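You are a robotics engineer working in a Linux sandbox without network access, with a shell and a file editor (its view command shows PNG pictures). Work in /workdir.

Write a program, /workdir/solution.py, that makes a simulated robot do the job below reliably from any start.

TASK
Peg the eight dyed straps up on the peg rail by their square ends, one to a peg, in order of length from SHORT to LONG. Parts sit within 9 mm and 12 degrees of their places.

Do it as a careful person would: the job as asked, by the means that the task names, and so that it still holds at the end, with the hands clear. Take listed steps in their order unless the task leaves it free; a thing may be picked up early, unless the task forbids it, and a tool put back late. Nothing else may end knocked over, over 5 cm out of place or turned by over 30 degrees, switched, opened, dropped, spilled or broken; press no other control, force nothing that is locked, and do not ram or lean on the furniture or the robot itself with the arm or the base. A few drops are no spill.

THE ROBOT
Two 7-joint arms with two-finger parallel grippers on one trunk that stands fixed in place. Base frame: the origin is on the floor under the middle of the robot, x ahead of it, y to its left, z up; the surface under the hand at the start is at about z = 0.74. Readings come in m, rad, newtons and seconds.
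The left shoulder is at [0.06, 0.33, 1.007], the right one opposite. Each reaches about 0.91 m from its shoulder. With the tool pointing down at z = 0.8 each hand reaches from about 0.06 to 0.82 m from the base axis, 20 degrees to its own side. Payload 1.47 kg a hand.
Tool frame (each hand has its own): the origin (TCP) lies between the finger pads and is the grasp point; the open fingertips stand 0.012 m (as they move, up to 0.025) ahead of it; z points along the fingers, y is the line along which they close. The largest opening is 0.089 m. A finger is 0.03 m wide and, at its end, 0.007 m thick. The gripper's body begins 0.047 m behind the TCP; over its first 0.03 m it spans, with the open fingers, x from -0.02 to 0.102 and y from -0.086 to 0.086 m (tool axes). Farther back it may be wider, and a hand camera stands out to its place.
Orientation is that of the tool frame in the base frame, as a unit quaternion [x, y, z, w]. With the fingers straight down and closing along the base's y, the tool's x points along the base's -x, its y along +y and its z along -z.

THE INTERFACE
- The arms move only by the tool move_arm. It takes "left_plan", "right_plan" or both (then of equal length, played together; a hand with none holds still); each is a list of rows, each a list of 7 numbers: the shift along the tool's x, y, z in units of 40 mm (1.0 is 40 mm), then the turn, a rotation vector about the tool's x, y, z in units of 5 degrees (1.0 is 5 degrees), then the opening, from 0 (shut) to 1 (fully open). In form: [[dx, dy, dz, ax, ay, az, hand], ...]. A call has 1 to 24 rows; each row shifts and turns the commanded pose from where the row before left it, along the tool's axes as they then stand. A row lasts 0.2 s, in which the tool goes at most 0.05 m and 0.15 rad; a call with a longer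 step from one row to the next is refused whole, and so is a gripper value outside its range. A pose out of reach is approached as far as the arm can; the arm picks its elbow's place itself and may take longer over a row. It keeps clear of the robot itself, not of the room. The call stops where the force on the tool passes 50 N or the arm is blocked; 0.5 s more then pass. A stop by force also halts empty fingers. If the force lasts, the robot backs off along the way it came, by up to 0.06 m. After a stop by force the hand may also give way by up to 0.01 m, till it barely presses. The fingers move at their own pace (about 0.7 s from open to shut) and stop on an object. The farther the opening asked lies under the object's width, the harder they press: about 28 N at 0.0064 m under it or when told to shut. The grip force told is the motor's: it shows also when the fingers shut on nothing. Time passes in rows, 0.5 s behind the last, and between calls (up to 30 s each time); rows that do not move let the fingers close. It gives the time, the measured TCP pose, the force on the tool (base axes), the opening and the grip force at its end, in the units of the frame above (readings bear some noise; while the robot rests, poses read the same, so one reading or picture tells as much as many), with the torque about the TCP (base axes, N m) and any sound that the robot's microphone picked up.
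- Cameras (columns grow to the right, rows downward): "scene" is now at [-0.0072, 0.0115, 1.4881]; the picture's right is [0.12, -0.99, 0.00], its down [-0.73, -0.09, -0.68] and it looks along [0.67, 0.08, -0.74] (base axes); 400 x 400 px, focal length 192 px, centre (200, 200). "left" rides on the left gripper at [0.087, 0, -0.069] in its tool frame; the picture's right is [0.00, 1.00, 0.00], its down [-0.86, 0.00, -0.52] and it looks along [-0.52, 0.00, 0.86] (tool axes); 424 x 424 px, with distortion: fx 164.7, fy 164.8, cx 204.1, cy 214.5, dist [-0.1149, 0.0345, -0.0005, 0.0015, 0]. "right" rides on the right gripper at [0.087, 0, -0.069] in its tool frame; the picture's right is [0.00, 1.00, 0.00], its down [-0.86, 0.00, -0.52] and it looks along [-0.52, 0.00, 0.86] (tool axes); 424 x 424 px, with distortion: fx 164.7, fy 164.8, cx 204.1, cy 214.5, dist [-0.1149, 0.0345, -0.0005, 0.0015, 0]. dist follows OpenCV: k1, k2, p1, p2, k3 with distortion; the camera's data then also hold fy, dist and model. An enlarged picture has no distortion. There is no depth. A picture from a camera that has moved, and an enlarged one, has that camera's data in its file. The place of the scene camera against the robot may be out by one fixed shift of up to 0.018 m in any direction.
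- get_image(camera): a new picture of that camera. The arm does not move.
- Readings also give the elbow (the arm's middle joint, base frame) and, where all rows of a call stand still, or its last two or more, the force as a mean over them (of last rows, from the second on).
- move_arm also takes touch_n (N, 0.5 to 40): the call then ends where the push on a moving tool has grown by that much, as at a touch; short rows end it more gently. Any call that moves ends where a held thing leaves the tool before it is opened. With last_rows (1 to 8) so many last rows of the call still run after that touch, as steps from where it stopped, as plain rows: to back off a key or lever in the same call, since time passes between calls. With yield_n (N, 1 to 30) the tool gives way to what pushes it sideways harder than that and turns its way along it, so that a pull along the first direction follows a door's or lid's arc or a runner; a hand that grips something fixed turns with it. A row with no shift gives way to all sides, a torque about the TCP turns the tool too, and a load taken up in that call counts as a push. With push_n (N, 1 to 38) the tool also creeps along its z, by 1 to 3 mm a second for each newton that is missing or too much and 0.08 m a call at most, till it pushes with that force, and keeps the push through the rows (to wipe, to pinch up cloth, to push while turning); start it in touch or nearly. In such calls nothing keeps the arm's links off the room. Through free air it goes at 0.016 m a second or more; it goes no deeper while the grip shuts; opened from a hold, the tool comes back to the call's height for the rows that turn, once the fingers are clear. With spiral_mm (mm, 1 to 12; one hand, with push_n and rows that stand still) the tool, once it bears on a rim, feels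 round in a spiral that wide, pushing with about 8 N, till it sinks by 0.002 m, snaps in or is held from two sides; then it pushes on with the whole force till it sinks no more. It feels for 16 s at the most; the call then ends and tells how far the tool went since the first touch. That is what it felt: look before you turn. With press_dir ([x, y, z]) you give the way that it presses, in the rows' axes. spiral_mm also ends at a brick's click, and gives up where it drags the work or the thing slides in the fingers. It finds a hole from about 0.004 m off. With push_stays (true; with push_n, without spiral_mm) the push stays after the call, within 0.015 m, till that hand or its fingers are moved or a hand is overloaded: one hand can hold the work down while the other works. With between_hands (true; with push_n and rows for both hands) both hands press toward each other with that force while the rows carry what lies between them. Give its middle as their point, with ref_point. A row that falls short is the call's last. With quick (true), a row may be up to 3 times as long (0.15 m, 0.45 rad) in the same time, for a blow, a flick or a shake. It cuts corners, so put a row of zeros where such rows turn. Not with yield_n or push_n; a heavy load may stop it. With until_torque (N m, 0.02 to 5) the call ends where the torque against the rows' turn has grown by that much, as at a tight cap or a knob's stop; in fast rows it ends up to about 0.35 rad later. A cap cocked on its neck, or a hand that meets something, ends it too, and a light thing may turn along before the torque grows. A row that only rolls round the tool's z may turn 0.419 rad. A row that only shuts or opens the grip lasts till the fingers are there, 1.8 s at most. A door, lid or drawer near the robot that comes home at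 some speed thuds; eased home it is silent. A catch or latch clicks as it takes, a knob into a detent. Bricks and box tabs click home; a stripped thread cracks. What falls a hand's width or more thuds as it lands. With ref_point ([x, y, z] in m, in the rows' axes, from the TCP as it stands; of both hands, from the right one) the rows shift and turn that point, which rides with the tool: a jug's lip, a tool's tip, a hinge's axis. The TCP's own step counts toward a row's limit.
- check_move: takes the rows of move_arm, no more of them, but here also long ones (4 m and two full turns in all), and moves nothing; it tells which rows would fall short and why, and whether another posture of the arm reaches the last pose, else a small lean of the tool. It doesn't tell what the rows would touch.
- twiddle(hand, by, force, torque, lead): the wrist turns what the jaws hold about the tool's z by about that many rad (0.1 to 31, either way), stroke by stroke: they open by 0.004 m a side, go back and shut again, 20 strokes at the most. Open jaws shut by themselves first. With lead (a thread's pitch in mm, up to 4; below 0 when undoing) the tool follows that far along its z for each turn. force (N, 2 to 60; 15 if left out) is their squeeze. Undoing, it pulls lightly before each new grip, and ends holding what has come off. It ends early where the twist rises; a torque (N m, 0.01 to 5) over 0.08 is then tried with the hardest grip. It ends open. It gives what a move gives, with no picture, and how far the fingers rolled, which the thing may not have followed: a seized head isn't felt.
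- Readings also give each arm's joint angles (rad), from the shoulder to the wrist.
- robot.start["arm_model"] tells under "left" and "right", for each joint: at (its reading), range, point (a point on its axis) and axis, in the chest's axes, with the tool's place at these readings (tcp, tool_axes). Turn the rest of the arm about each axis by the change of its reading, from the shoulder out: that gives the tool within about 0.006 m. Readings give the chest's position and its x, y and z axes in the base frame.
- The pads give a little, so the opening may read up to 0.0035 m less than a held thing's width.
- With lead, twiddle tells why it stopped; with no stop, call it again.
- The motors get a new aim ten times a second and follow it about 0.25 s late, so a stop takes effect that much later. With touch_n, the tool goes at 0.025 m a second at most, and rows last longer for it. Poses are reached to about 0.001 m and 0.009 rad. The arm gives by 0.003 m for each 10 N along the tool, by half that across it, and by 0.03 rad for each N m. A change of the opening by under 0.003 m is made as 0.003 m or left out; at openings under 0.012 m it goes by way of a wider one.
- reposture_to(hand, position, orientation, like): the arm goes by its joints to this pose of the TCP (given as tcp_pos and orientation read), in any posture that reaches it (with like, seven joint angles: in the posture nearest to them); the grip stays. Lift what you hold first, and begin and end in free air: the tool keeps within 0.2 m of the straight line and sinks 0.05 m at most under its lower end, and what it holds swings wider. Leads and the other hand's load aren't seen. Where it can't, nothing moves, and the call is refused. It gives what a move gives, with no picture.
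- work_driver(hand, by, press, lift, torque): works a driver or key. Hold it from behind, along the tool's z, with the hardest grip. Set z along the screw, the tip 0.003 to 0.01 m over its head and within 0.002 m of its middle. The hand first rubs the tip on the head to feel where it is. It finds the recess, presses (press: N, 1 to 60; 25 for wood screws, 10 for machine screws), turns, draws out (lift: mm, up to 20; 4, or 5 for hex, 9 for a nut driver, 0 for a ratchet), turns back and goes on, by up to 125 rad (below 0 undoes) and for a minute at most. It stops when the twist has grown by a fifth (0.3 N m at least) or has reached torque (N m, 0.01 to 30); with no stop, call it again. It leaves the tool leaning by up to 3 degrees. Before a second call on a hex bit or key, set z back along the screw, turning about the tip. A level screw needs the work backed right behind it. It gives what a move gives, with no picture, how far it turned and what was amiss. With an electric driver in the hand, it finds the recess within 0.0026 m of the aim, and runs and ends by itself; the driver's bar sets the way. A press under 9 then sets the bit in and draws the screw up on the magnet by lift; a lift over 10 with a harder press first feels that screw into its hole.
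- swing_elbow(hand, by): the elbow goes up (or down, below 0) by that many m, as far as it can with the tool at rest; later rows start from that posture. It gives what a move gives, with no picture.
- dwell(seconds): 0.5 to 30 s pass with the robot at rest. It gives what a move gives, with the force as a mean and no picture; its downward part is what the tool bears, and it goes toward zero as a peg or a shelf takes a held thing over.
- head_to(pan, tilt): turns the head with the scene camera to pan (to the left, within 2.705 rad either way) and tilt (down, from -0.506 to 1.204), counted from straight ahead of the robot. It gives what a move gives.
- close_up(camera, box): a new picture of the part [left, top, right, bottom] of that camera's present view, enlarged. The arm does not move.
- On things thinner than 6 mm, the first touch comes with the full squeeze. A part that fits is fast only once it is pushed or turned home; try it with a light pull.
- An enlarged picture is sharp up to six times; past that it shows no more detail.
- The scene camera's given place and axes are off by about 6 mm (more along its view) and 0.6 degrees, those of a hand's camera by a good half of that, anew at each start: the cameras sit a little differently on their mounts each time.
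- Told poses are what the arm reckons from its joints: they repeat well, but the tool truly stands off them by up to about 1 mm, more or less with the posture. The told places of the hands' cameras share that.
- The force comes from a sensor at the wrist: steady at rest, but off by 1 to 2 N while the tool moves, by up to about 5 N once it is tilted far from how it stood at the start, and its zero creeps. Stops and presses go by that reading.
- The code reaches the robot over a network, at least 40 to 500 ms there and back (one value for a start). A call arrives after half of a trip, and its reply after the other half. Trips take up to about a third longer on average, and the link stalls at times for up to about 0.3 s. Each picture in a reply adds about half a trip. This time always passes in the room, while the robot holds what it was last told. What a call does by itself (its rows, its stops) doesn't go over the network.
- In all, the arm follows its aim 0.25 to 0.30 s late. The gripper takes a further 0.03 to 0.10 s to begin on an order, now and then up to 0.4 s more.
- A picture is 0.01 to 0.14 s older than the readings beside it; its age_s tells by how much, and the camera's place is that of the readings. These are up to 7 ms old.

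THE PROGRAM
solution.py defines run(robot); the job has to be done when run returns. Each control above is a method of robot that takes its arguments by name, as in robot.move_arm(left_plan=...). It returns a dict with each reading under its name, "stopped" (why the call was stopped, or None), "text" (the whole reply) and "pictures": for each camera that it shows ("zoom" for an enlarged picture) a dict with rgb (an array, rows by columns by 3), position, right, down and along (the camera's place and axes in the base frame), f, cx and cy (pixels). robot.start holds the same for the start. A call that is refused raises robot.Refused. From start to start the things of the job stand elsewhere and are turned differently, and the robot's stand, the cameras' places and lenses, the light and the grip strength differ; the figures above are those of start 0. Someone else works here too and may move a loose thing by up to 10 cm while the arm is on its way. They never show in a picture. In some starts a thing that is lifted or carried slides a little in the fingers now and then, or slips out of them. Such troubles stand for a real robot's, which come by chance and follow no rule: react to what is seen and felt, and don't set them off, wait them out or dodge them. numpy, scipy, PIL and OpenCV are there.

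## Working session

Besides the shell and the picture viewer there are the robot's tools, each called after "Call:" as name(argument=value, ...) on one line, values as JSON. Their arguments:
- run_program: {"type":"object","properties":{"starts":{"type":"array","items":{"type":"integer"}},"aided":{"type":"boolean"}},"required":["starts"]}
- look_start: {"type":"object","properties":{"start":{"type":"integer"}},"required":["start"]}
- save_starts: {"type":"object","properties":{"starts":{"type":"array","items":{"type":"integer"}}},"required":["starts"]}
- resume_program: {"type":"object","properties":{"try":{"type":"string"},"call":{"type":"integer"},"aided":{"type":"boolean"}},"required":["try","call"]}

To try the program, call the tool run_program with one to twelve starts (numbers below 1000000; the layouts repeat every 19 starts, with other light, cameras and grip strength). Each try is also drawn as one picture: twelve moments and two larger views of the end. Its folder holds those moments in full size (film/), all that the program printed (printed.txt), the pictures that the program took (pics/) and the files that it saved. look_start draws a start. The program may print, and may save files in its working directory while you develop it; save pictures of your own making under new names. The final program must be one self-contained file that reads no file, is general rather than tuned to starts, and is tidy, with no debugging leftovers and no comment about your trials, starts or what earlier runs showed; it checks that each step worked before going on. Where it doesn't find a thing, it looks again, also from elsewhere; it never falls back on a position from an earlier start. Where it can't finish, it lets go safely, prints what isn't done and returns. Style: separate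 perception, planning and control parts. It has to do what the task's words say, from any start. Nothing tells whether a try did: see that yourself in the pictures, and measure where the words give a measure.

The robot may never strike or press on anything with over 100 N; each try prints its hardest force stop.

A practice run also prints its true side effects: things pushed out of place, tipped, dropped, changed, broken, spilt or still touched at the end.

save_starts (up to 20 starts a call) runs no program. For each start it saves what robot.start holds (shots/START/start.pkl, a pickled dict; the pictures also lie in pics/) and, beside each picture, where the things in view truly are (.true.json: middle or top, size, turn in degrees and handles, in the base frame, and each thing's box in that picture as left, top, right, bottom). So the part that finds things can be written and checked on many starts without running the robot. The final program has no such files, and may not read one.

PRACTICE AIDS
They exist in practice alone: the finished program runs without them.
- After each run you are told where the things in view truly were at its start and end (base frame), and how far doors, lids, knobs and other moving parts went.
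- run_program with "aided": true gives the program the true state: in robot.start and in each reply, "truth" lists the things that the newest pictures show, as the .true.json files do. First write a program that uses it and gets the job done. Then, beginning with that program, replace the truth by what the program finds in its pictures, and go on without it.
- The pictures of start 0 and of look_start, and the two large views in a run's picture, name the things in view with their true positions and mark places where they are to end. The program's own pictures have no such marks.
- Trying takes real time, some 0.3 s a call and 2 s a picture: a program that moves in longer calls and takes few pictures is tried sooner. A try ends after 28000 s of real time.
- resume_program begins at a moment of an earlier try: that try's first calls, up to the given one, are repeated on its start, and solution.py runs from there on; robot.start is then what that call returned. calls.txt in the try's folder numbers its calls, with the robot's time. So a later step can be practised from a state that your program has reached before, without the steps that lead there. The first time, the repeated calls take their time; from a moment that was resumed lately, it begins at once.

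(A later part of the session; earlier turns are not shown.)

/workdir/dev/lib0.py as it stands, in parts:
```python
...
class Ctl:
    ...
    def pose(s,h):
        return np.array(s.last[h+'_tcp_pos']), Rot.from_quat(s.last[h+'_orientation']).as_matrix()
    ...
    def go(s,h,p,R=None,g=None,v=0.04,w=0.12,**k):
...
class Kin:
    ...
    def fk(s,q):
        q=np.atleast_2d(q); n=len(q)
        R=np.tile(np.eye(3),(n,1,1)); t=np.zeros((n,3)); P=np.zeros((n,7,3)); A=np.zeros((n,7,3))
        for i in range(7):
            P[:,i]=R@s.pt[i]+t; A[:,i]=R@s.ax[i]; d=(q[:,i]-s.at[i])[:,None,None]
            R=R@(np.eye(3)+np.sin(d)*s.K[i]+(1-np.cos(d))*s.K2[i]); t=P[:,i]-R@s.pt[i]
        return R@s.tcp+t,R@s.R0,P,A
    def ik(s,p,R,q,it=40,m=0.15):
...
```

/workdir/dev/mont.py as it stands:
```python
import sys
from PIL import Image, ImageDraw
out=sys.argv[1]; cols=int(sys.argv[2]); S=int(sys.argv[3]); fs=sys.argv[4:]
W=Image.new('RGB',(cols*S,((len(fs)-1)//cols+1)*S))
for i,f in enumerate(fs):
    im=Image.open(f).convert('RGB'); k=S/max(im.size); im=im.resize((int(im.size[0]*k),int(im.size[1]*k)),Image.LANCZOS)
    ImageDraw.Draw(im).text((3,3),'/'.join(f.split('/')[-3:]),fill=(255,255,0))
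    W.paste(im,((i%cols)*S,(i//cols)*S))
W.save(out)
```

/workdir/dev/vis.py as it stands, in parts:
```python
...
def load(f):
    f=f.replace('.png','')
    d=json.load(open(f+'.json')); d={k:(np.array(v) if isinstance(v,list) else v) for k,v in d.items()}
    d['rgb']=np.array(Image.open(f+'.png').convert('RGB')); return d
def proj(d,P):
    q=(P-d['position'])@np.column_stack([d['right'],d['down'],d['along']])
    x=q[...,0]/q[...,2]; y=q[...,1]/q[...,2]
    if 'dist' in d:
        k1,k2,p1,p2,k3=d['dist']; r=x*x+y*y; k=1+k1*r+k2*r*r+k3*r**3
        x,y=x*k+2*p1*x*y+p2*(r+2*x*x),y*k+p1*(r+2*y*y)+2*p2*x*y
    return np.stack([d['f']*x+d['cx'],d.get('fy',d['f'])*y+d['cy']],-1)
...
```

```bash
cd /workdir && ls runs/004_start18/pics/*.png runs/005_start18/pics/*.png runs/006_start18/pics/*.png | tr '\n' ' '; python3 dev/mont.py pics/m.png 2 640 runs/004_start18/pics/006_zoom.png runs/004_start18/pics/009_zoom.png
```

```text
runs/004_start18/pics/000_left.png runs/004_start18/pics/000_right.png runs/004_start18/pics/000_scene.png runs/004_start18/pics/005_left.png runs/004_start18/pics/006_zoom.png runs/004_start18/pics/007_zoom.png runs/004_start18/pics/009_zoom.png runs/004_start18/pics/014_left.png runs/004_start18/pics/015_zoom.png runs/005_start18/pics/000_left.png runs/005_start18/pics/000_right.png runs/005_start18/pics/000_scene.png runs/005_start18/pics/004_right.png runs/005_start18/pics/005_zoom.png runs/005_start18/pics/006_zoom.png runs/005_start18/pics/007_zoom.png runs/005_start18/pics/008_zoom.png runs/005_start18/pics/009_zoom.png runs/005_start18/pics/010_zoom.png runs/005_start18/pics/011_zoom.png runs/005_start18/pics/019_zoom.png runs/005_start18/pics/025_zoom.png runs/005_start18/pics/030_zoom.png runs/005_start18/pics/036_zoom.png runs/005_start18/pics/037_zoom.png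 runs/006_start18/pics/000_left.png runs/006_start18/pics/000_right.png runs/006_start18/pics/000_scene.png runs/006_start18/pics/005_left.png runs/006_start18/pics/008_left.png runs/006_start18/pics/012_left.png runs/006_start18/pics/016_left.png runs/006_start18/pics/017_zoom.png runs/006_start18/pics/042_zoom.png runs/006_start18/pics/043_zoom.png 
```

View /workdir/pics/m.png

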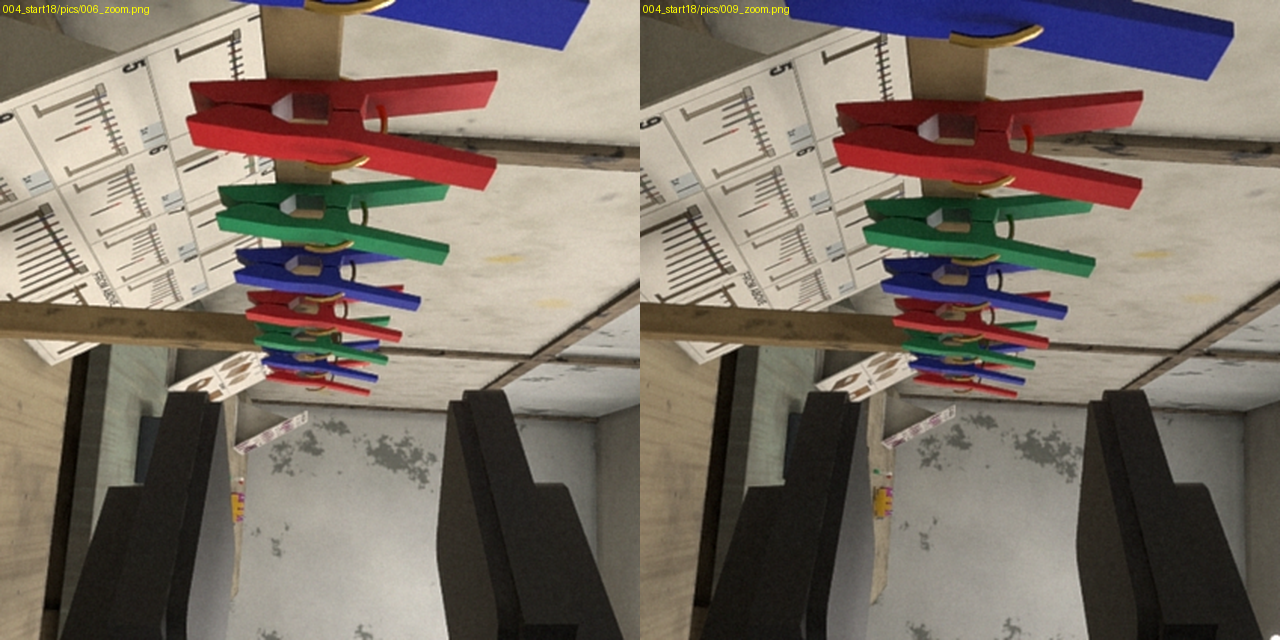

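```bash
cd /workdir && cat > dev/e3.py <<'EOF'
_out=open('trace.txt','w')
def print(*a): _out.write(' '.join(map(str,a))+'\n'); _out.flush()
def run(robot):
    c=Ctl(robot); h='left'; c.rep=lambda *a:None
    def tr():
        r=robot.close_up(camera=h,box=[134,225,274,365])
        s=[t for t in r['truth'] if ('dyed' in t['name'] and t['centre'][2]>0.8)]
        print('   ',[(t['centre'],t['tilt'],t['foot_top_z'][1]) for t in s],[t['now'] for t in r['truth'] if 'first' in t['name']])
    p,R=c.pose(h); p0=p.copy()
    F0=np.array(robot.dwell(seconds=1)[h+'_contact_force'])
    def F(): return np.array(c.last[h+'_contact_force'])-F0
    def show(q): print('cmd',np.round((q-p0)*1000,1),'at',np.round((c.pose(h)[0]-p0)*1000,1),'F',np.round(F(),1),[t['now'] for t in c.last.get('truth',[]) if 'first' in t['name']])
    for P,saw in ((3,0),(0,0),(3,1)):
        print('== pry',P,'saw',saw)
        c.go(h,p0+[-0.001,0,0],R,v=0.005)
        c.go(h,p0+[-0.001,0,0.018],R,v=0.001,touch_n=3)
        q=c.cmd[h][0].copy(); z0=c.pose(h)[0][2]; show(q)
        q+=[-0.002,0,0.001]
        for k in range(12):
            if saw:
                for dy in (0.009,-0.009): c.go(h,q+[0,dy,0],R,v=0.004); show(q+[0,dy,0])
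            c.go(h,q,R); show(q)
            if c.pose(h)[0][2]-z0>0.004: break
            q+=[np.clip((F()[0]-P)*0.0007,-0.002,0.002),0,0.0013]
        tr()
        c.go(h,q*[1,1,0]+[0,0,p0[2]],R,v=0.003); tr()
EOF
cat dev/lib0.py dev/e3.py > solution.py
```

```text
(no output)
```

Call:
resume_program(try="010_start3", call=26, aided=true)

```text
start 3: the program ran to its end; ended at 98 s after 42 calls; force stops 0; side effects: pr strap1 is still touched; picture: runs/015_start3/film.png
truly, at the start (base frame, m): black dyed short strap middle [0.629, -0.064, 0.759], turned -88.0 degrees; brown dyed short strap middle [0.621, 0.144, 0.759], turned -88.0 degrees; black dyed short strap middle [0.634, -0.168, 0.759], turned -88.0 degrees; beige dyed short strap middle [0.625, 0.04, 0.759], turned -88.0 degrees; brown dyed short strap middle [0.619, 0.196, 0.759], turned -88.0 degrees; black dyed short strap middle [0.631, -0.116, 0.759], turned -88.0 degrees; red dyed short strap middle [0.623, 0.092, 0.759], turned -88.0 degrees; black dyed short strap middle [0.627, -0.012, 0.759], turned -88.0 degrees; seventh rail peg jaw middle [0.675, -0.15, 1.022], turned to -0.0 degrees (shut 0.0, open 27.0); second rail peg jaw middle [0.675, 0.15, 1.022], turned to -0.0 degrees (shut 0.0, open 27.0); sixth rail peg jaw middle [0.675, -0.09, 1.022], turned to -0.0 degrees (shut 0.0, open 27.0); eighth rail peg jaw middle [0.675, -0.21, 1.022], turned to -0.0 degrees (shut 0.0, open 27.0); third rail peg jaw middle [0.675, 0.09, 1.022], turned to -0.0 degrees (shut 0.0, open 27.0); first rail peg jaw middle [0.675, 0.21, 1.022], turned to -0.0 degrees (shut 0.0, open 27.0); fifth rail peg jaw middle [0.675, -0.03, 1.022], turned to -0.0 degrees (shut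 0.0, open 27.0); fourth rail peg jaw middle [0.675, 0.03, 1.022], turned to -0.0 degrees (shut 0.0, open 27.0)
truly, at the end (base frame, m): black dyed short strap middle [0.673, 0.209, 0.929], turned -90.0 degrees; brown dyed short strap middle [0.621, 0.144, 0.759], turned -88.0 degrees; black dyed short strap middle [0.634, -0.168, 0.759], turned -88.0 degrees; beige dyed short strap middle [0.625, 0.04, 0.759], turned -88.0 degrees; brown dyed short strap middle [0.619, 0.196, 0.759], turned -88.0 degrees; black dyed short strap middle [0.631, -0.116, 0.759], turned -88.0 degrees; red dyed short strap middle [0.623, 0.092, 0.759], turned -88.0 degrees; black dyed short strap middle [0.627, -0.012, 0.759], turned -88.0 degrees; first rail peg jaw middle [0.675, 0.21, 1.022], turned to -0.0 degrees (shut 0.0, open 27.0); second rail peg jaw middle [0.675, 0.15, 1.022], turned to -0.0 degrees (shut 0.0, open 27.0); third rail peg jaw middle [0.675, 0.09, 1.022], turned to -0.0 degrees (shut 0.0, open 27.0); fourth rail peg jaw middle [0.675, 0.03, 1.022], turned to -0.0 degrees (shut 0.0, open 27.0); fifth rail peg jaw middle [0.675, -0.03, 1.022], turned to -0.0 degrees (shut 0.0, open 27.0); strap rest middle [0.626, 0.014, 0.749], turned -88.0 degrees; sixth rail peg jaw middle [0.675, -0.09, 1.022], turned to -0.0 degrees (shut 0.0, open 27.0); seventh rail peg jaw middle [0.675, -0.15, 1.022], turned to -0.0 degrees (shut 0.0, open 27.0)
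truly, parts that move: seventh rail peg jaw turns from 0 (shut) to 27 (open) degrees: -0 at the start, -0 to -0 on the way, -0 at the end; second rail peg jaw turns from 0 (shut) to 27 (open) degrees: -0 at the start, -0 to -0 on the way, -0 at the end; sixth rail peg jaw turns from 0 (shut) to 27 (open) degrees: -0 at the start, -0 to -0 on the way, -0 at the end; eighth rail peg jaw turns from 0 (shut) to 27 (open) degrees: -0 at the start, -0 to -0 on the way, -0 at the end; third rail peg jaw turns from 0 (shut) to 27 (open) degrees: -0 at the start, -0 to -0 on the way, -0 at the end; first rail peg jaw turns from 0 (shut) to 27 (open) degrees: -0 at the start, -0 to 6.7 on the way, -0 at the end; fifth rail peg jaw turns from 0 (shut) to 27 (open) degrees: -0 at the start, -0 to -0 on the way, -0 at the end; fourth rail peg jaw turns from 0 (shut) to 27 (open) degrees: -0 at the start, -0 to -0 on the way, -0 at the end
```

```bash
cd /workdir && cat runs/015_start3/trace.txt | cut -c1-420
```

```text
== pry 3 saw 0
cmd [-1.7  0.2 11.3] at [-1.7  0.2 11.3] F [-2.7 -0.1 -1. ] [-0.0]
cmd [-3.7  0.2 12.3] at [-2.9  0.2 11.4] F [ 0.2  0.2 -0.3] [-0.0]
cmd [-5.7  0.2 13.6] at [-3.3  0.3 11.5] F [ 4.3  0.6 -1.5] [-0.0]
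cmd [-4.8  0.2 14.9] at [-3.   0.5 12.2] F [ 3.1  0.3 -3.6] [-0.0]
cmd [-4.7  0.2 16.2] at [-3.2  0.5 12.3] F [ 2.8  0.5 -5.4] [-0.0]
cmd [-4.8  0.2 17.5] at [-3.4  0.5 12.4] F [ 2.5 -0.1 -9.9] [0.0]
cmd [-5.2  0.2 18.8] at [-3.4  0.3 12.4] F [  3.6   0.6 -12.1] [0.1]
cmd [-4.8  0.2 20.1] at [-3.4  0.3 12.5] F [  1.8   0.2 -15.7] [0.4]
cmd [-5.6  0.2 21.4] at [-4.2  0.4 13.6] F [  3.4   0.2 -16. ] [2.0]
cmd [-5.3  0.2 22.7] at [-4.3  0.4 13.8] F [  1.6  -0.7 -17.7] [2.5]
cmd [-6.3  0.2 24. ] at [-5.   0.8 22.8] F [ 3.3  0.  -7.6] [6.7]
    [([0.677, 0.209, 0.951], 88, 1.006)] [6.7]
    [([0.676, 0.209, 0.928], 86, 0.983)] [-0.0]
== pry 0 saw 0
cmd [ 1.1 -0.3  8.8] at [ 1.1 -0.3  8.8] F [2.1 0.7 0.1] [-0.0]
cmd [-0.9 -0.3  9.8] at [ 0.8 -0.4  8.6] F [ 5.7  0.5 -1.2] [-0.0]
cmd [ 1.1 -0.3 11.1] at [ 0.8 -0.5  9.4] F [ 3.7  0.5 -1.6] [-0.0]
cmd [ 3.1 -0.3 12.4] at [ 2.1  0.3 11.7] F [-0.1  0.3 -0.1] [-0.0]
cmd [ 3.  -0.3 13.7] at [ 2.2  0.4 13. ] F [ 0.2  0.4 -0.3] [-0.0]
    [([0.683, 0.209, 0.941], 86, 0.996)] [-0.0]
    [([0.684, 0.209, 0.928], 86, 0.983)] [-0.0]
== pry 3 saw 1
cmd [-0.9 -0.2  7.5] at [-0.9 -0.2  7.5] F [ 0.3 -0.1 -1.4] [-0.0]
cmd [-2.9  8.8  8.5] at [-3.5  9.5  8.8] F [0. 0. 0.] [-0.0]
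cmd [-2.9 -9.2  8.5] at [-3.3 -9.1  8.2] F [0.2 0.2 0. ] [-0.0]
cmd [-2.9 -0.2  8.5] at [-3.6  0.4  8.4] F [ 0.2  0.  -0.2] [-0.0]
cmd [-4.9  8.8  9.8] at [-5.5  9.8 10.5] F [ 0.2  0.1 -0.1] [-0.0]
cmd [-4.9 -9.2  9.8] at [-5.5 -8.7 10.6] F [0.1 0.4 0. ] [-0.0]
cmd [-4.9 -0.2  9.8] at [-5.4  0.7 10.2] F [0.2 0.4 0.1] [-0.0]
cmd [-6.8  8.8 11.1] at [-6.1  8.9 10.7] F [ 3.  -0.8 -1.6] [-0.0]
cmd [-6.8 -9.2 11.1] at [-6.1 -7.5 11.2] F [ 3.3  1.5 -1.5] [-0.0]
cmd [-6.8 -0.2 11.1] at [-6.3 -0.1 10.3] F [ 2.4 -0.2 -1.6] [-0.0]
cmd [-7.2  8.8 12.4] at [-5.9  8.  11.9] F [ 4.3 -1.4 -2.1] [-0.0]
cmd [-7.2 -9.2 12.4] at [-6.  -7.6 11.9] F [ 4.   1.4 -1.7] [-0.0]
cmd [-7.2 -0.2 12.4] at [-6.3 -1.2 11.6] F [ 5.5 -1.4 -2.4] [-0.0]
    [([0.675, 0.208, 0.94], 85, 0.995)] [-0.0]
    [([0.673, 0.209, 0.929], 86, 0.984)] [-0.0]
```

```bash
cd /workdir && grep -E "hung|  in " runs/010_start3/trace.txt | cut -c1-200; python3 - <<'EOF'
import pickle,numpy as np
from PIL import Image
L=pickle.load(open('runs/010_start3/log.pkl','rb'))
ks=['scene','cal_left','peg_left','3hover','3held','3hung','0hover','0held','4hung']
W=Image.new('RGB',(424*3,424*3))
for i,k in enumerate(ks): W.paste(Image.fromarray(L[k]['pictures']['zoom']['rgb']),((i%3)*424,(i//3)*424))
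W.save('pics/m.png')
exec(open('dev/lib0.py').read())
K=Kin(L['start'],'left')
print(K.fk(np.array([[0.48,0.84,0.04,1.57,-0.14,0.51,-2.5],[0.62,0.93,-0.29,1.76,0,-0.05,-2.47],[0.77,1.02,-0.61,1.95,0.14,-0.61,-2.44]]))[0])
EOF
```

```text
  in {'name': 'black dyed short strap', 'centre': [0.679, 0.209, 0.941], 'size': [0.019, 0.11, 0.003], 'yaw': -90.0, 'tilt': 89, 'foot_top_z': [0.886, 0.996]}
  hung {'name': 'black dyed short strap', 'centre': [0.762, 0.171, 0.741], 'size': [0.019, 0.11, 0.003], 'yaw': -41.0, 'tilt': 180, 'foot_top_z': [0.74, 0.743]}
  in {'name': 'brown dyed short strap', 'centre': [0.679, 0.149, 0.958], 'size': [0.019, 0.125, 0.003], 'yaw': -90.0, 'tilt': 99, 'foot_top_z': [0.896, 1.02]}
  hung {'name': 'brown dyed short strap', 'centre': [0.644, 0.147, 0.759], 'size': [0.019, 0.125, 0.003], 'yaw': -83.0, 'tilt': 180, 'foot_top_z': [0.758, 0.761]}
  in {'name': 'black dyed short strap', 'centre': [0.677, 0.092, 0.927], 'size': [0.019, 0.14, 0.003], 'yaw': -90.0, 'tilt': 89, 'foot_top_z': [0.857, 0.997]}
  hung {'name': 'black dyed short strap', 'centre': [0.743, 0.105, 0.741], 'size': [0.019, 0.14, 0.003], 'yaw': -123.0, 'tilt': 180, 'foot_top_z': [0.74, 0.743]}
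  in {'name': 'beige dyed short strap', 'centre': [0.679, 0.033, 0.932], 'size': [0.019, 0.155, 0.003], 'yaw': -90.0, 'tilt': 90, 'foot_top_z': [0.855, 1.01]}
  hung {'name': 'beige dyed short strap', 'centre': [0.679, 0.033, 0.933], 'size': [0.019, 0.155, 0.003], 'yaw': -90.0, 'tilt': 90, 'foot_top_z': [0.855, 1.01]}
  in {'name': 'brown dyed short strap', 'centre': [0.68, -0.031, 0.926], 'size': [0.019, 0.17, 0.003], 'yaw': -90.0, 'tilt': 91, 'foot_top_z': [0.841, 1.011]}
  hung {'name': 'brown dyed short strap', 'centre': [0.679, -0.031, 0.926], 'size': [0.019, 0.17, 0.003], 'yaw': -90.0, 'tilt': 90, 'foot_top_z': [0.841, 1.011]}
[[0.64432657 0.00518267 0.73673335]
 [0.70188221 0.10314287 0.70778735]
 [0.73364237 0.20520853 0.77861937]]
```

View /workdir/pics/m.png

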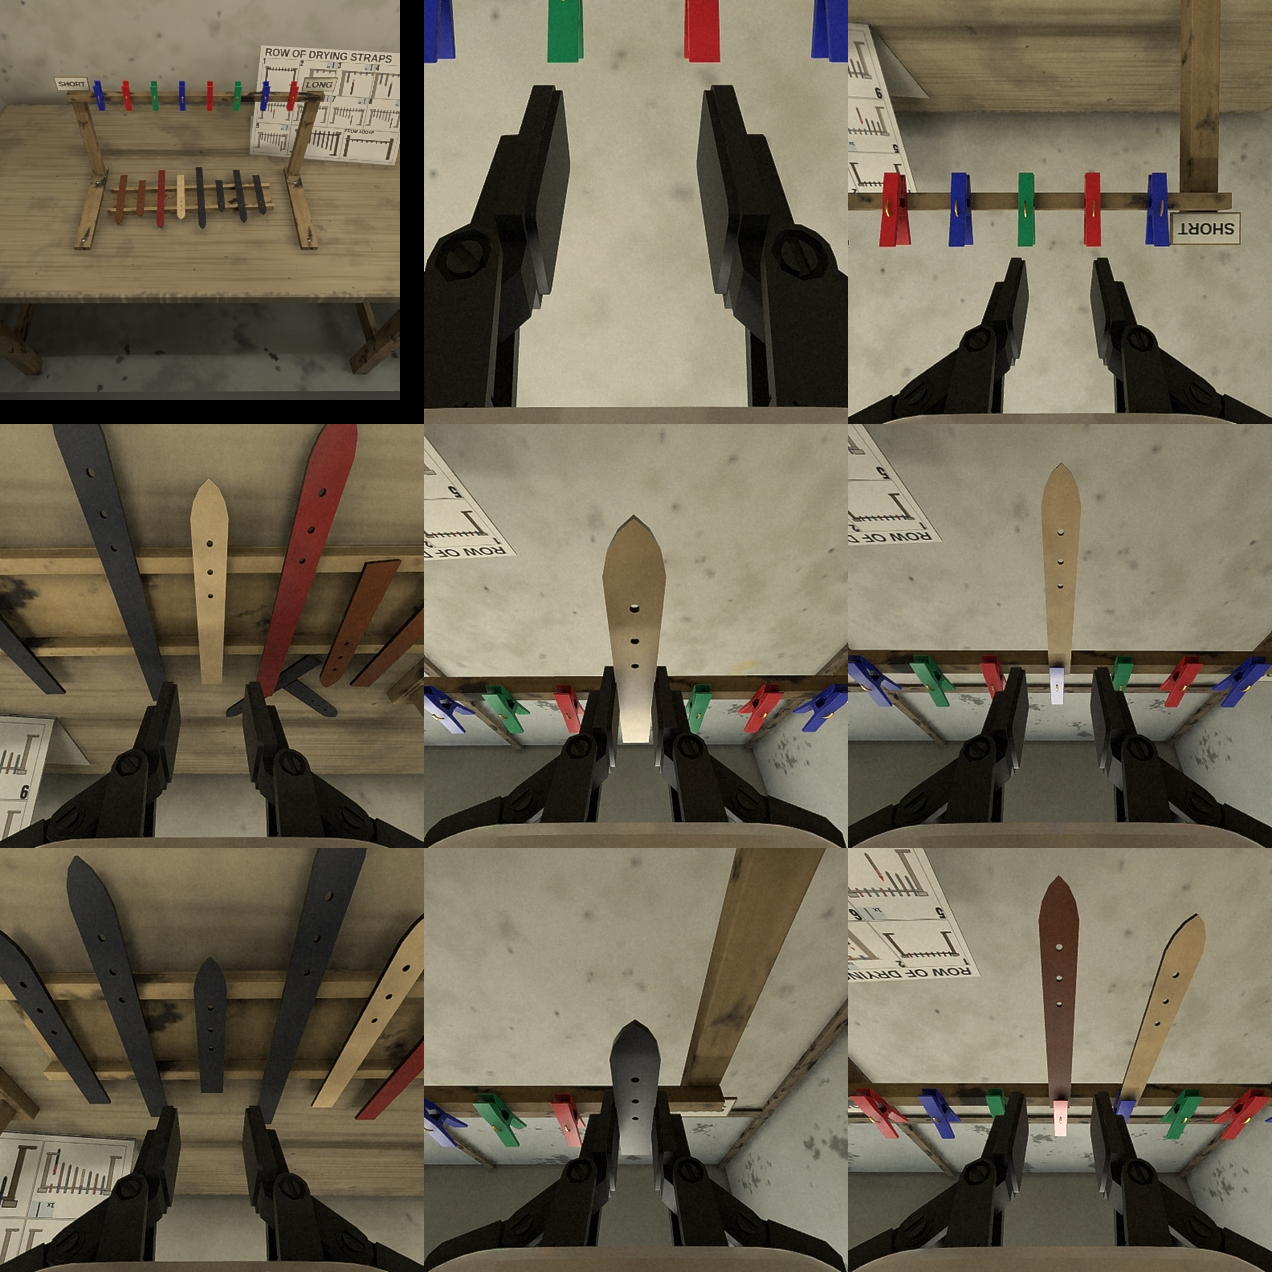

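View /workdir/pics/all_scene.png

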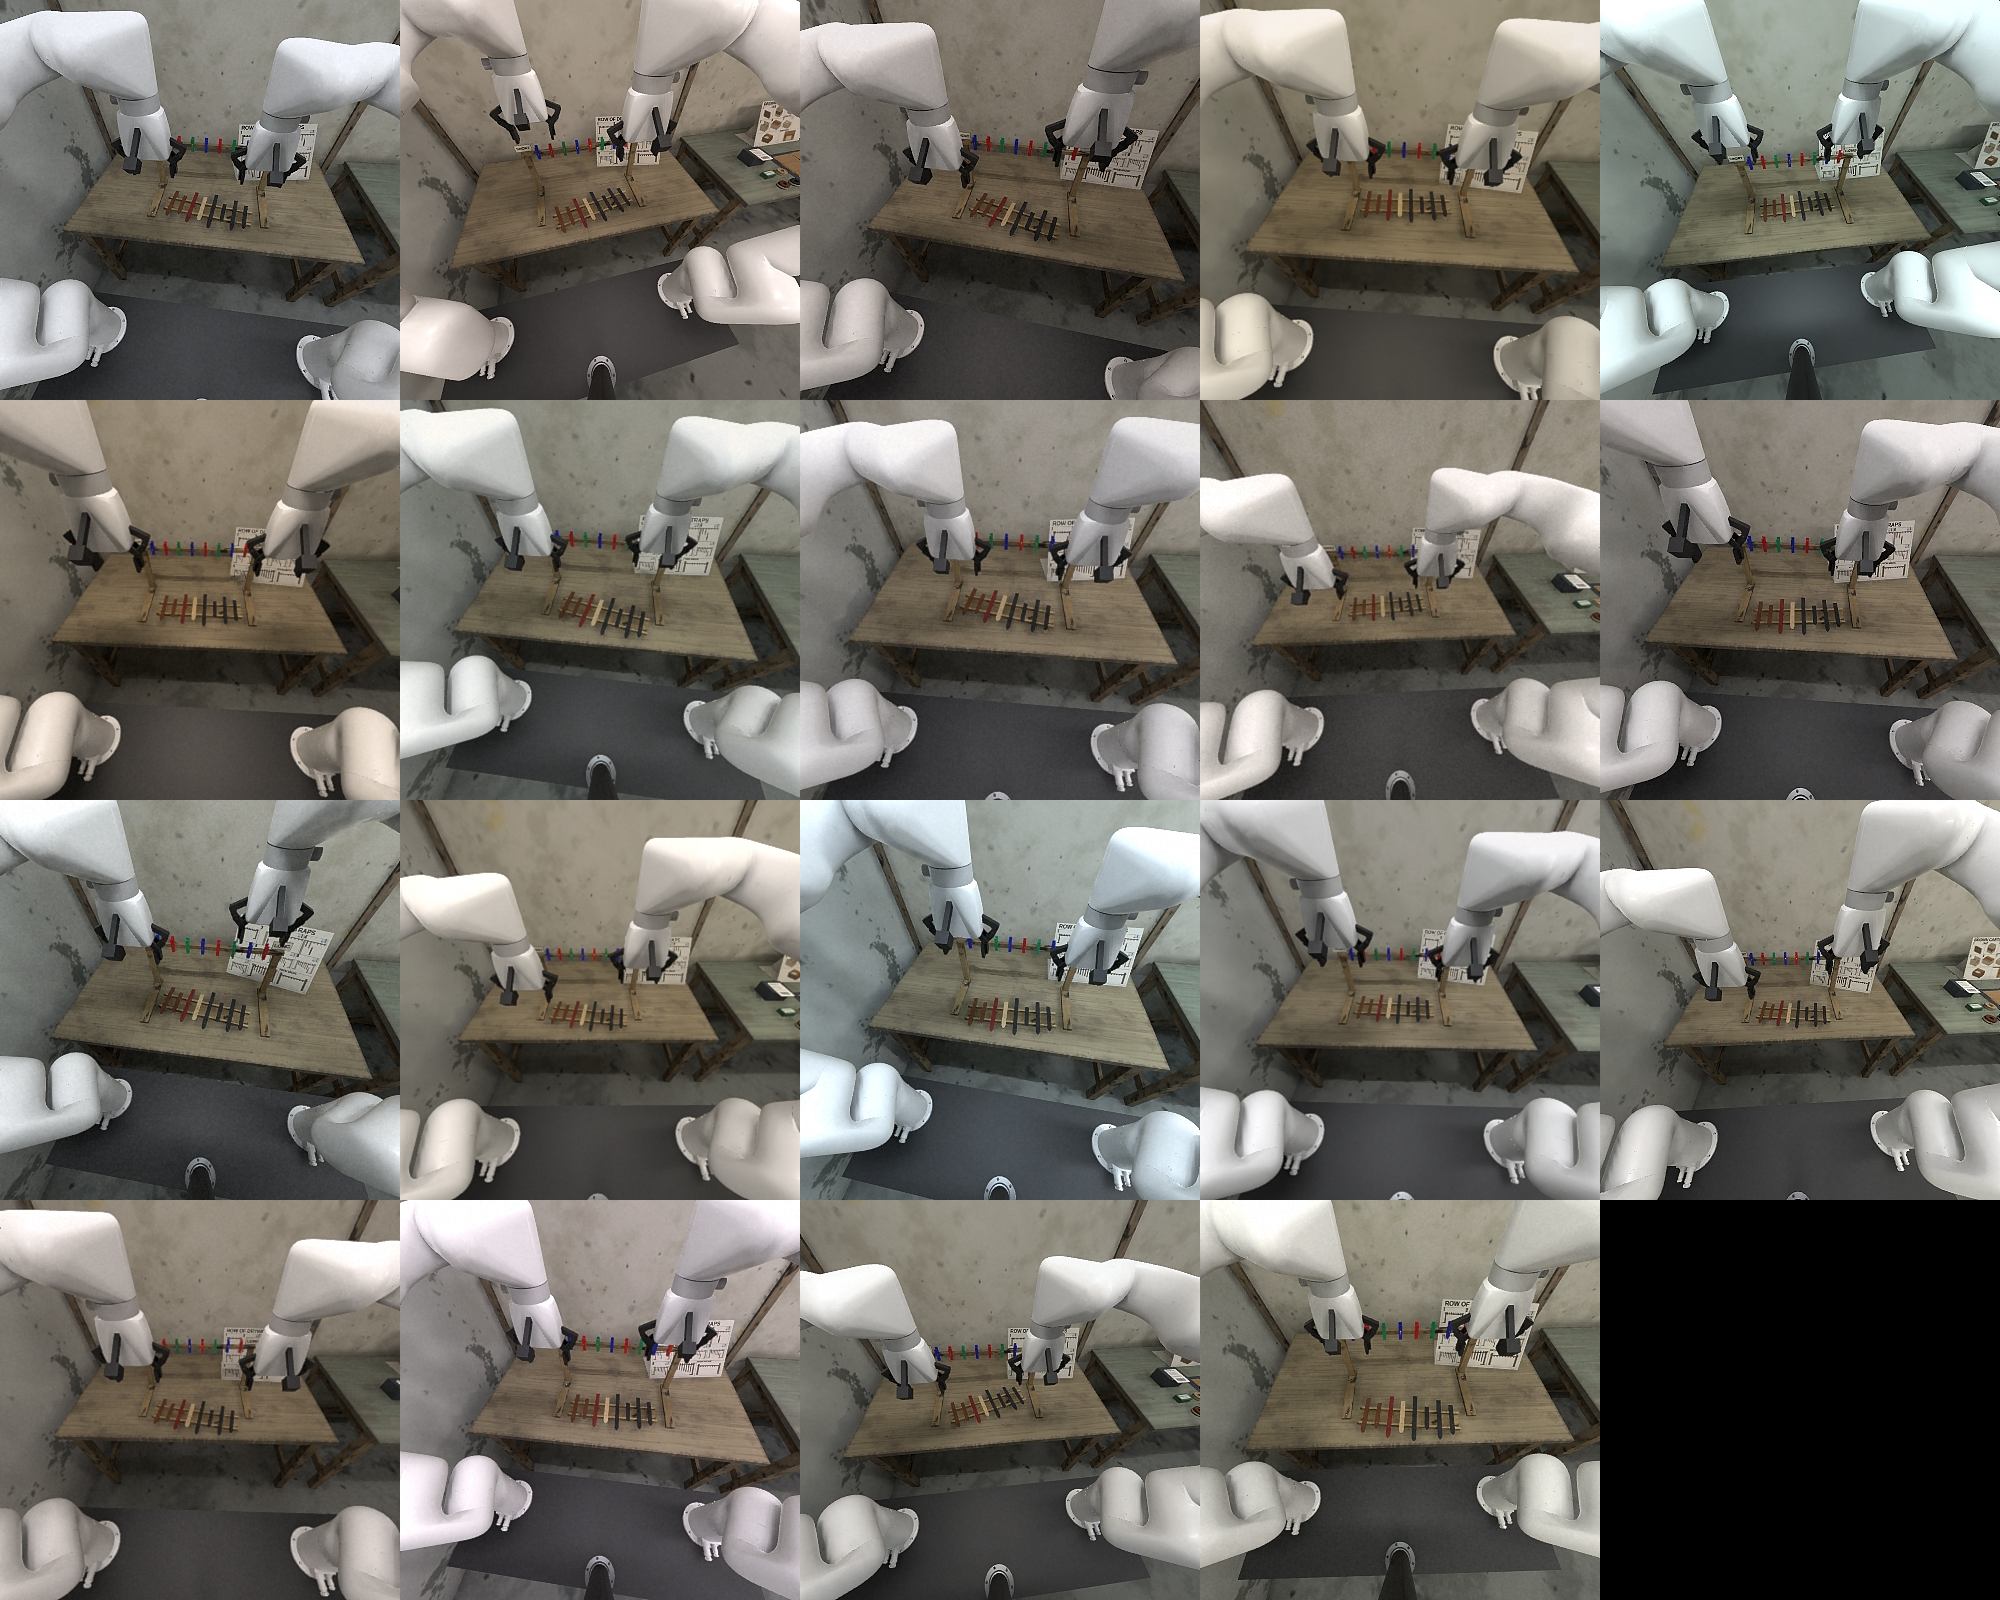

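```bash
cd /workdir && cat > dev/t5.py <<'EOF'
import pickle,re,numpy as np
exec(open('dev/lib0.py').read())
st=pickle.load(open('shots/3/start.pkl','rb')); K={h:Kin(st,h) for h in ('left','right')}
last={}
for l in open('runs/010_start3/trace.txt'):
    m=re.match(r't([\d.]+) (left|right) .* q \[(.*?)\]',l)
    if not m: continue
    h=m[2]; q=np.array(eval(m[3]))
    if h in last:
        k=K[h]; p0,R0=[a[0] for a in k.fk(last[h])[:2]]; p1,R1=[a[0] for a in k.fk(q)[:2]]
        rv=Rot.from_matrix(R0.T@R1).as_rotvec(); g=last[h]
        d=np.linalg.norm(p1-p0)
        for t in np.linspace(0,1,11)[1:]: g=k.ik(p0+(p1-p0)*t,R0@Rot.from_rotvec(rv*t).as_matrix(),g,it=6,m=0)[0][0]
        if d>0.015 and d<0.1 and np.linalg.norm(rv)<0.1: print(m[1],h,'d %.3f'%d,'moved %.2f'%abs(q-last[h]).max(),'pred err %.3f'%abs(g-q).max(),'margin %.2f'%np.minimum(q-k.lo,k.hi-q).min())
    last[h]=q
EOF
python3 dev/t5.py | awk '{printf "%s | ", $0; if(NR%2==0) print ""}'
```

```text
27.8 left d 0.049 moved 0.10 pred err 0.017 margin 0.45 | 31.8 left d 0.030 moved 0.05 pred err 0.011 margin 0.44 | 
33.2 left d 0.055 moved 0.24 pred err 0.019 margin 0.50 | 40.7 left d 0.023 moved 0.08 pred err 0.001 margin 0.42 | 
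42.7 left d 0.024 moved 0.09 pred err 0.003 margin 0.39 | 56.5 left d 0.059 moved 0.19 pred err 0.005 margin 0.47 | 
63.6 left d 0.098 moved 0.41 pred err 0.096 margin 0.29 | 65.2 left d 0.049 moved 0.15 pred err 0.050 margin 0.27 | 
66.7 left d 0.017 moved 0.06 pred err 0.032 margin 0.28 | 69.3 left d 0.042 moved 0.09 pred err 0.015 margin 0.33 | 
71.3 left d 0.054 moved 0.21 pred err 0.014 margin 0.42 | 77.6 left d 0.023 moved 0.07 pred err 0.015 margin 0.12 | 
78.8 left d 0.023 moved 0.08 pred err 0.006 margin 0.08 | 93.1 left d 0.059 moved 0.19 pred err 0.002 margin 0.25 | 
106.2 right d 0.049 moved 0.14 pred err 0.030 margin 0.02 | 107.6 right d 0.016 moved 0.05 pred err 0.052 margin 0.05 | 
110.0 right d 0.029 moved 0.16 pred err 0.137 margin 0.16 | 112.0 right d 0.074 moved 0.28 pred err 0.071 margin 0.31 | 
118.7 right d 0.022 moved 0.08 pred err 0.063 margin 0.02 | 120.7 right d 0.025 moved 0.09 pred err 0.072 margin 0.05 | 
135.8 right d 0.061 moved 0.20 pred err 0.008 margin 0.23 | 152.0 left d 0.050 moved 0.08 pred err 0.005 margin 0.22 | 
153.5 left d 0.016 moved 0.02 pred err 0.001 margin 0.21 | 156.2 left d 0.031 moved 0.06 pred err 0.016 margin 0.23 | 
158.2 left d 0.071 moved 0.26 pred err 0.007 margin 0.35 | 164.9 left d 0.022 moved 0.08 pred err 0.007 margin -0.01 | 
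166.8 left d 0.025 moved 0.08 pred err 0.011 margin -0.01 | 181.7 left d 0.059 moved 0.19 pred err 0.004 margin 0.05 | 
188.7 left d 0.097 moved 0.26 pred err 0.007 margin 0.74 | 190.3 left d 0.050 moved 0.09 pred err 0.000 margin 0.71 | 
191.8 left d 0.017 moved 0.03 pred err 0.001 margin 0.70 | 194.4 left d 0.031 moved 0.06 pred err 0.000 margin 0.72 | 
195.6 left d 0.075 moved 0.28 pred err 0.003 margin 0.93 | 202.2 left d 0.023 moved 0.07 pred err 0.010 margin -0.01 | 
203.4 left d 0.024 moved 0.08 pred err 0.007 margin -0.01 | 217.4 left d 0.059 moved 0.19 pred err 0.008 margin 0.03 | 
230.9 right d 0.050 moved 0.10 pred err 0.011 margin 0.33 | 232.4 right d 0.016 moved 0.04 pred err 0.005 margin 0.31 | 
235.1 right d 0.044 moved 0.09 pred err 0.012 margin 0.36 | 236.6 right d 0.094 moved 0.36 pred err 0.012 margin 0.55 | 
254.1 right d 0.051 moved 0.36 pred err 0.072 margin 0.41 | 261.2 right d 0.094 moved 0.50 pred err 0.100 margin 0.28 | 
275.6 right d 0.050 moved 0.20 pred err 0.014 margin 0.63 | 277.9 right d 0.016 moved 0.06 pred err 0.005 margin 0.62 | 
```

```bash
cd /workdir && cat > dev/t6.py <<'EOF'
import pickle,numpy as np,sys
sys.path.insert(0,'dev')
from vis import *
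exec(open('dev/lib0.py').read())
def unit(v): return v/np.linalg.norm(v,axis=-1,keepdims=True)
def spheres(K,q):
    x,R,P,A=[a[0] for a in K.fk(q)]
    sh,up,el,wr=P[1],P[2],P[3],P[4]
    fo=wr+A[4]*((el-wr)@A[4]); 
    S=[(sh,0.07),(sh+0.07*A[1],0.065),(sh+0.3*(up-sh)+0.06*A[1],0.06),(sh+0.55*(up-sh)+0.025*A[1],0.06),(sh+0.8*(up-sh),0.06),
       (el,0.06),(el-0.06*A[3],0.055),((el+fo)/2+0.15*(wr-fo)-0.055*A[3],0.055),(fo+0.35*(wr-fo)-0.025*A[3],0.055),(fo+0.55*(wr-fo),0.05),(fo+0.7*(wr-fo),0.05),(fo+0.85*(wr-fo)+0.03*A[5],0.05),
       (wr+0.04*A[5],0.05),(wr-0.03*A[5],0.05)]
    S+=[(x+R@[0,0,-z],0.045) for z in (0.17,0.21,0.255)]
    return S
ims=[]
for s in (0,7,10,12):
    st=pickle.load(open(f'shots/{s}/start.pkl','rb')); d=load(f'shots/{s}/pics/000_scene.png'); im=cv2.resize(d['rgb'],None,fx=1.6,fy=1.6)
    for h in ('left','right'):
        for c,r in spheres(Kin(st,h),st[h+'_joint angles']):
            v=unit(c-d['position']); a=unit(np.cross(v,[0,1,0.1])); b=np.cross(v,a); t=np.linspace(0,6.28,30)[:,None]
            cv2.polylines(im,[(proj(d,c+r*(a*np.cos(t)+b*np.sin(t)))*1.6).astype(np.int32)],True,(255,0,0),1)
    ims.append(im)
Image.fromarray(np.vstack([np.hstack(ims[:2]),np.hstack(ims[2:])])).save('pics/m.png')
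EOF
python3 dev/t6.py
```

```text
(no output)
```

View /workdir/pics/m.png

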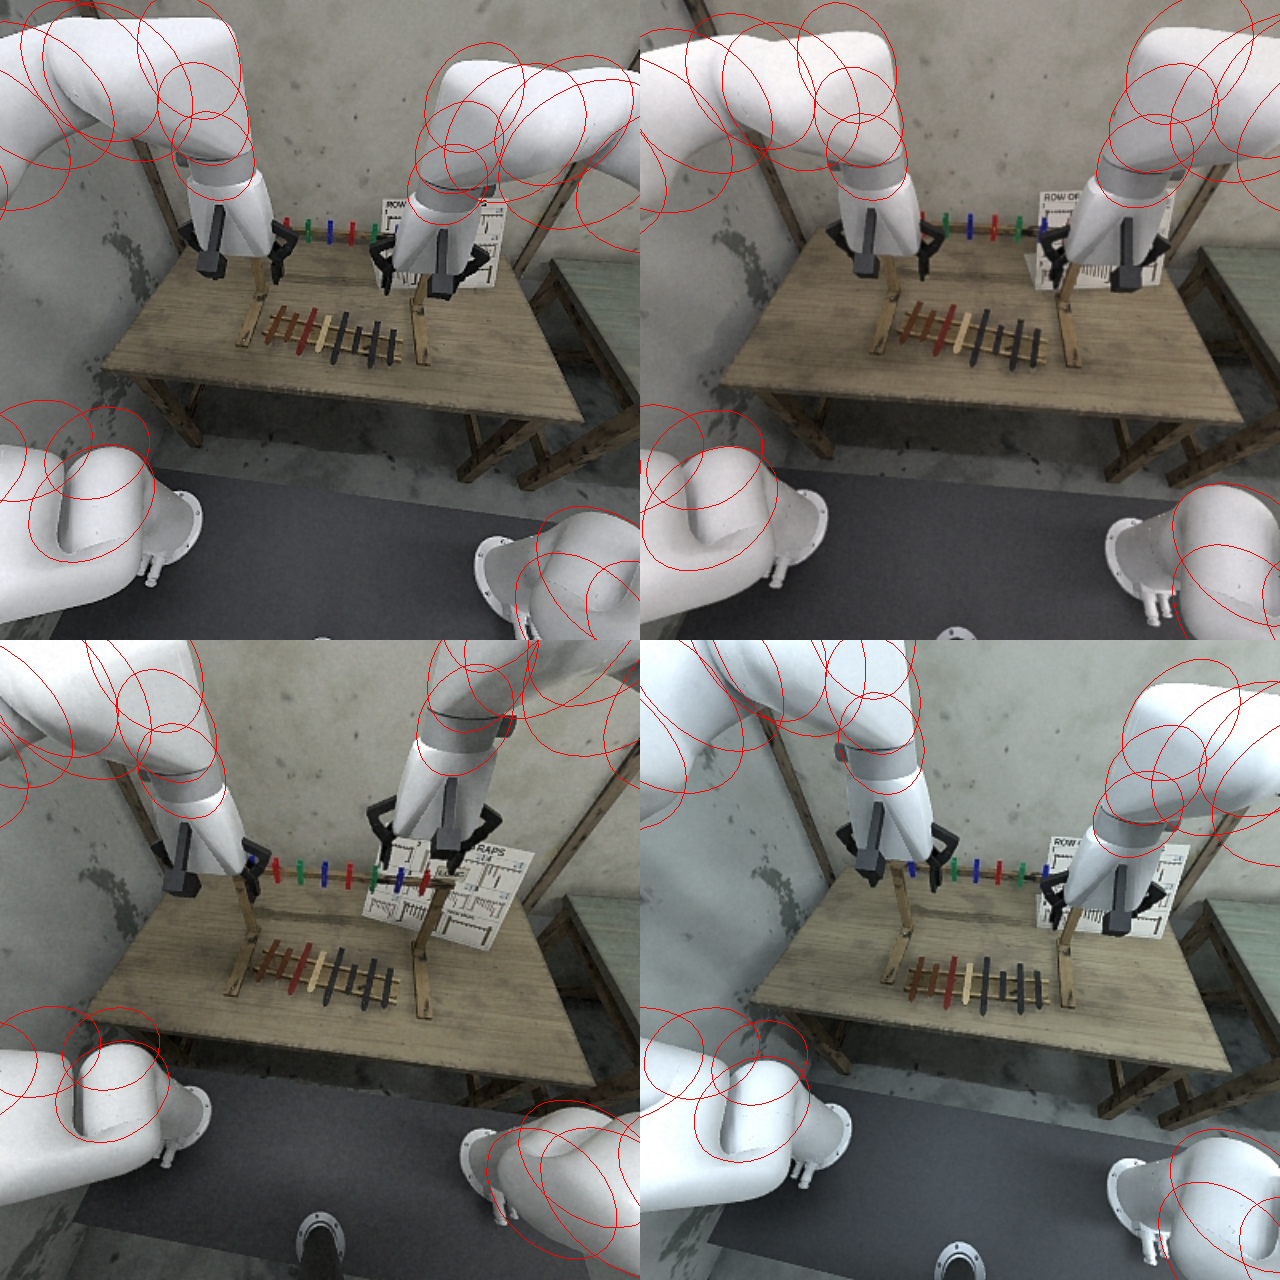

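```bash
cd /workdir && cat > dev/t6.py <<'EOF'
import pickle,numpy as np,sys,re
sys.path.insert(0,'dev')
from vis import *
exec(open('dev/lib0.py').read())
def unit(v): return v/np.linalg.norm(v,axis=-1,keepdims=True)
def spheres(K,q):
    x,R,P,A=[a[0] for a in K.fk(q)]
    sh,up,el,wr=P[1],P[2],P[3],P[4]
    fo=wr+A[4]*((el-wr)@A[4]); a1=-A[1]; a3=-A[3]; a5=A[5]
    S=[(sh,0.07),(sh+0.07*a1,0.065),(sh+0.3*(up-sh)+0.06*a1,0.06),(sh+0.55*(up-sh)+0.025*a1,0.06),(sh+0.8*(up-sh),0.06),
       (el,0.06),(el-0.06*a3,0.055),((el+fo)/2+0.15*(wr-fo)-0.055*a3,0.055),(fo+0.35*(wr-fo)-0.025*a3,0.055),(fo+0.55*(wr-fo),0.05),(fo+0.7*(wr-fo),0.05),(fo+0.85*(wr-fo)+0.03*a5,0.05),
       (wr+0.04*a5,0.05),(wr-0.03*a5,0.05)]
    S+=[(x+R@[0,0,-z],0.045) for z in (0.17,0.21,0.255)]
    return S
st=pickle.load(open(f'shots/3/start.pkl','rb')); K={h:Kin(st,h) for h in ('left','right')}
def draw(d,im,k,Q):
    for h,q in Q.items():
        for c,r in spheres(K[h],q):
            v=unit(c-d['position']); a=unit(np.cross(v,[0,1,0.1])); b=np.cross(v,a); t=np.linspace(0,6.28,30)[:,None]
            cv2.polylines(im,[(proj(d,c+r*(a*np.cos(t)+b*np.sin(t)))*k).astype(np.int32)],True,(255,0,0),1)
    return im
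ims=[]
d=load('runs/010_start3/pics/005_zoom.png'); d0=load('shots/3/pics/000_scene.png'); d.update(f=d0['f'],cx=200,cy=200)
T=[]
for l in open('runs/010_start3/trace.txt'):
    m=re.match(r't([\d.]+) (left|right) .* q \[(.*?)\]',l)
    if m: T.append((float(m[1]),m[2],eval(m[3])))
for f,t in (('02_38s',38.6),('04_83s',83.5),('06_125s',125.5),('07_147s',147.5)):
    Q={h:q for tt,h,q in T if tt<=t}
    im=cv2.resize(np.array(Image.open(f'runs/010_start3/film/{f}.png').convert('RGB')),(900,900),interpolation=cv2.INTER_CUBIC)
    ims.append(draw(d,im,900/400,Q)[200:800,:600])
d=load('runs/011_start11/pics/007_zoom.png'); ims.append(draw(d,cv2.resize(d['rgb'],(600,600)),1.5,{'right':[0.682, 0.098, -0.438, 2.272, 1.92, 1.293, -1.691]}))
d=load('runs/011_start11/pics/050_zoom.png'); ims.append(draw(d,cv2.resize(d['rgb'],(600,600)),1.5,{'left':[0.831, 1.185, -0.941, 1.908, 0.267, -1.045, -2.398],'right':[0.625, 0.628, -0.281, 1.229, 1.141, 0.257, -0.998]}))
Image.fromarray(np.vstack([np.hstack(ims[:3]),np.hstack(ims[3:])])).save('pics/m.png')
EOF
python3 dev/t6.py
```

```text
(no output)
```

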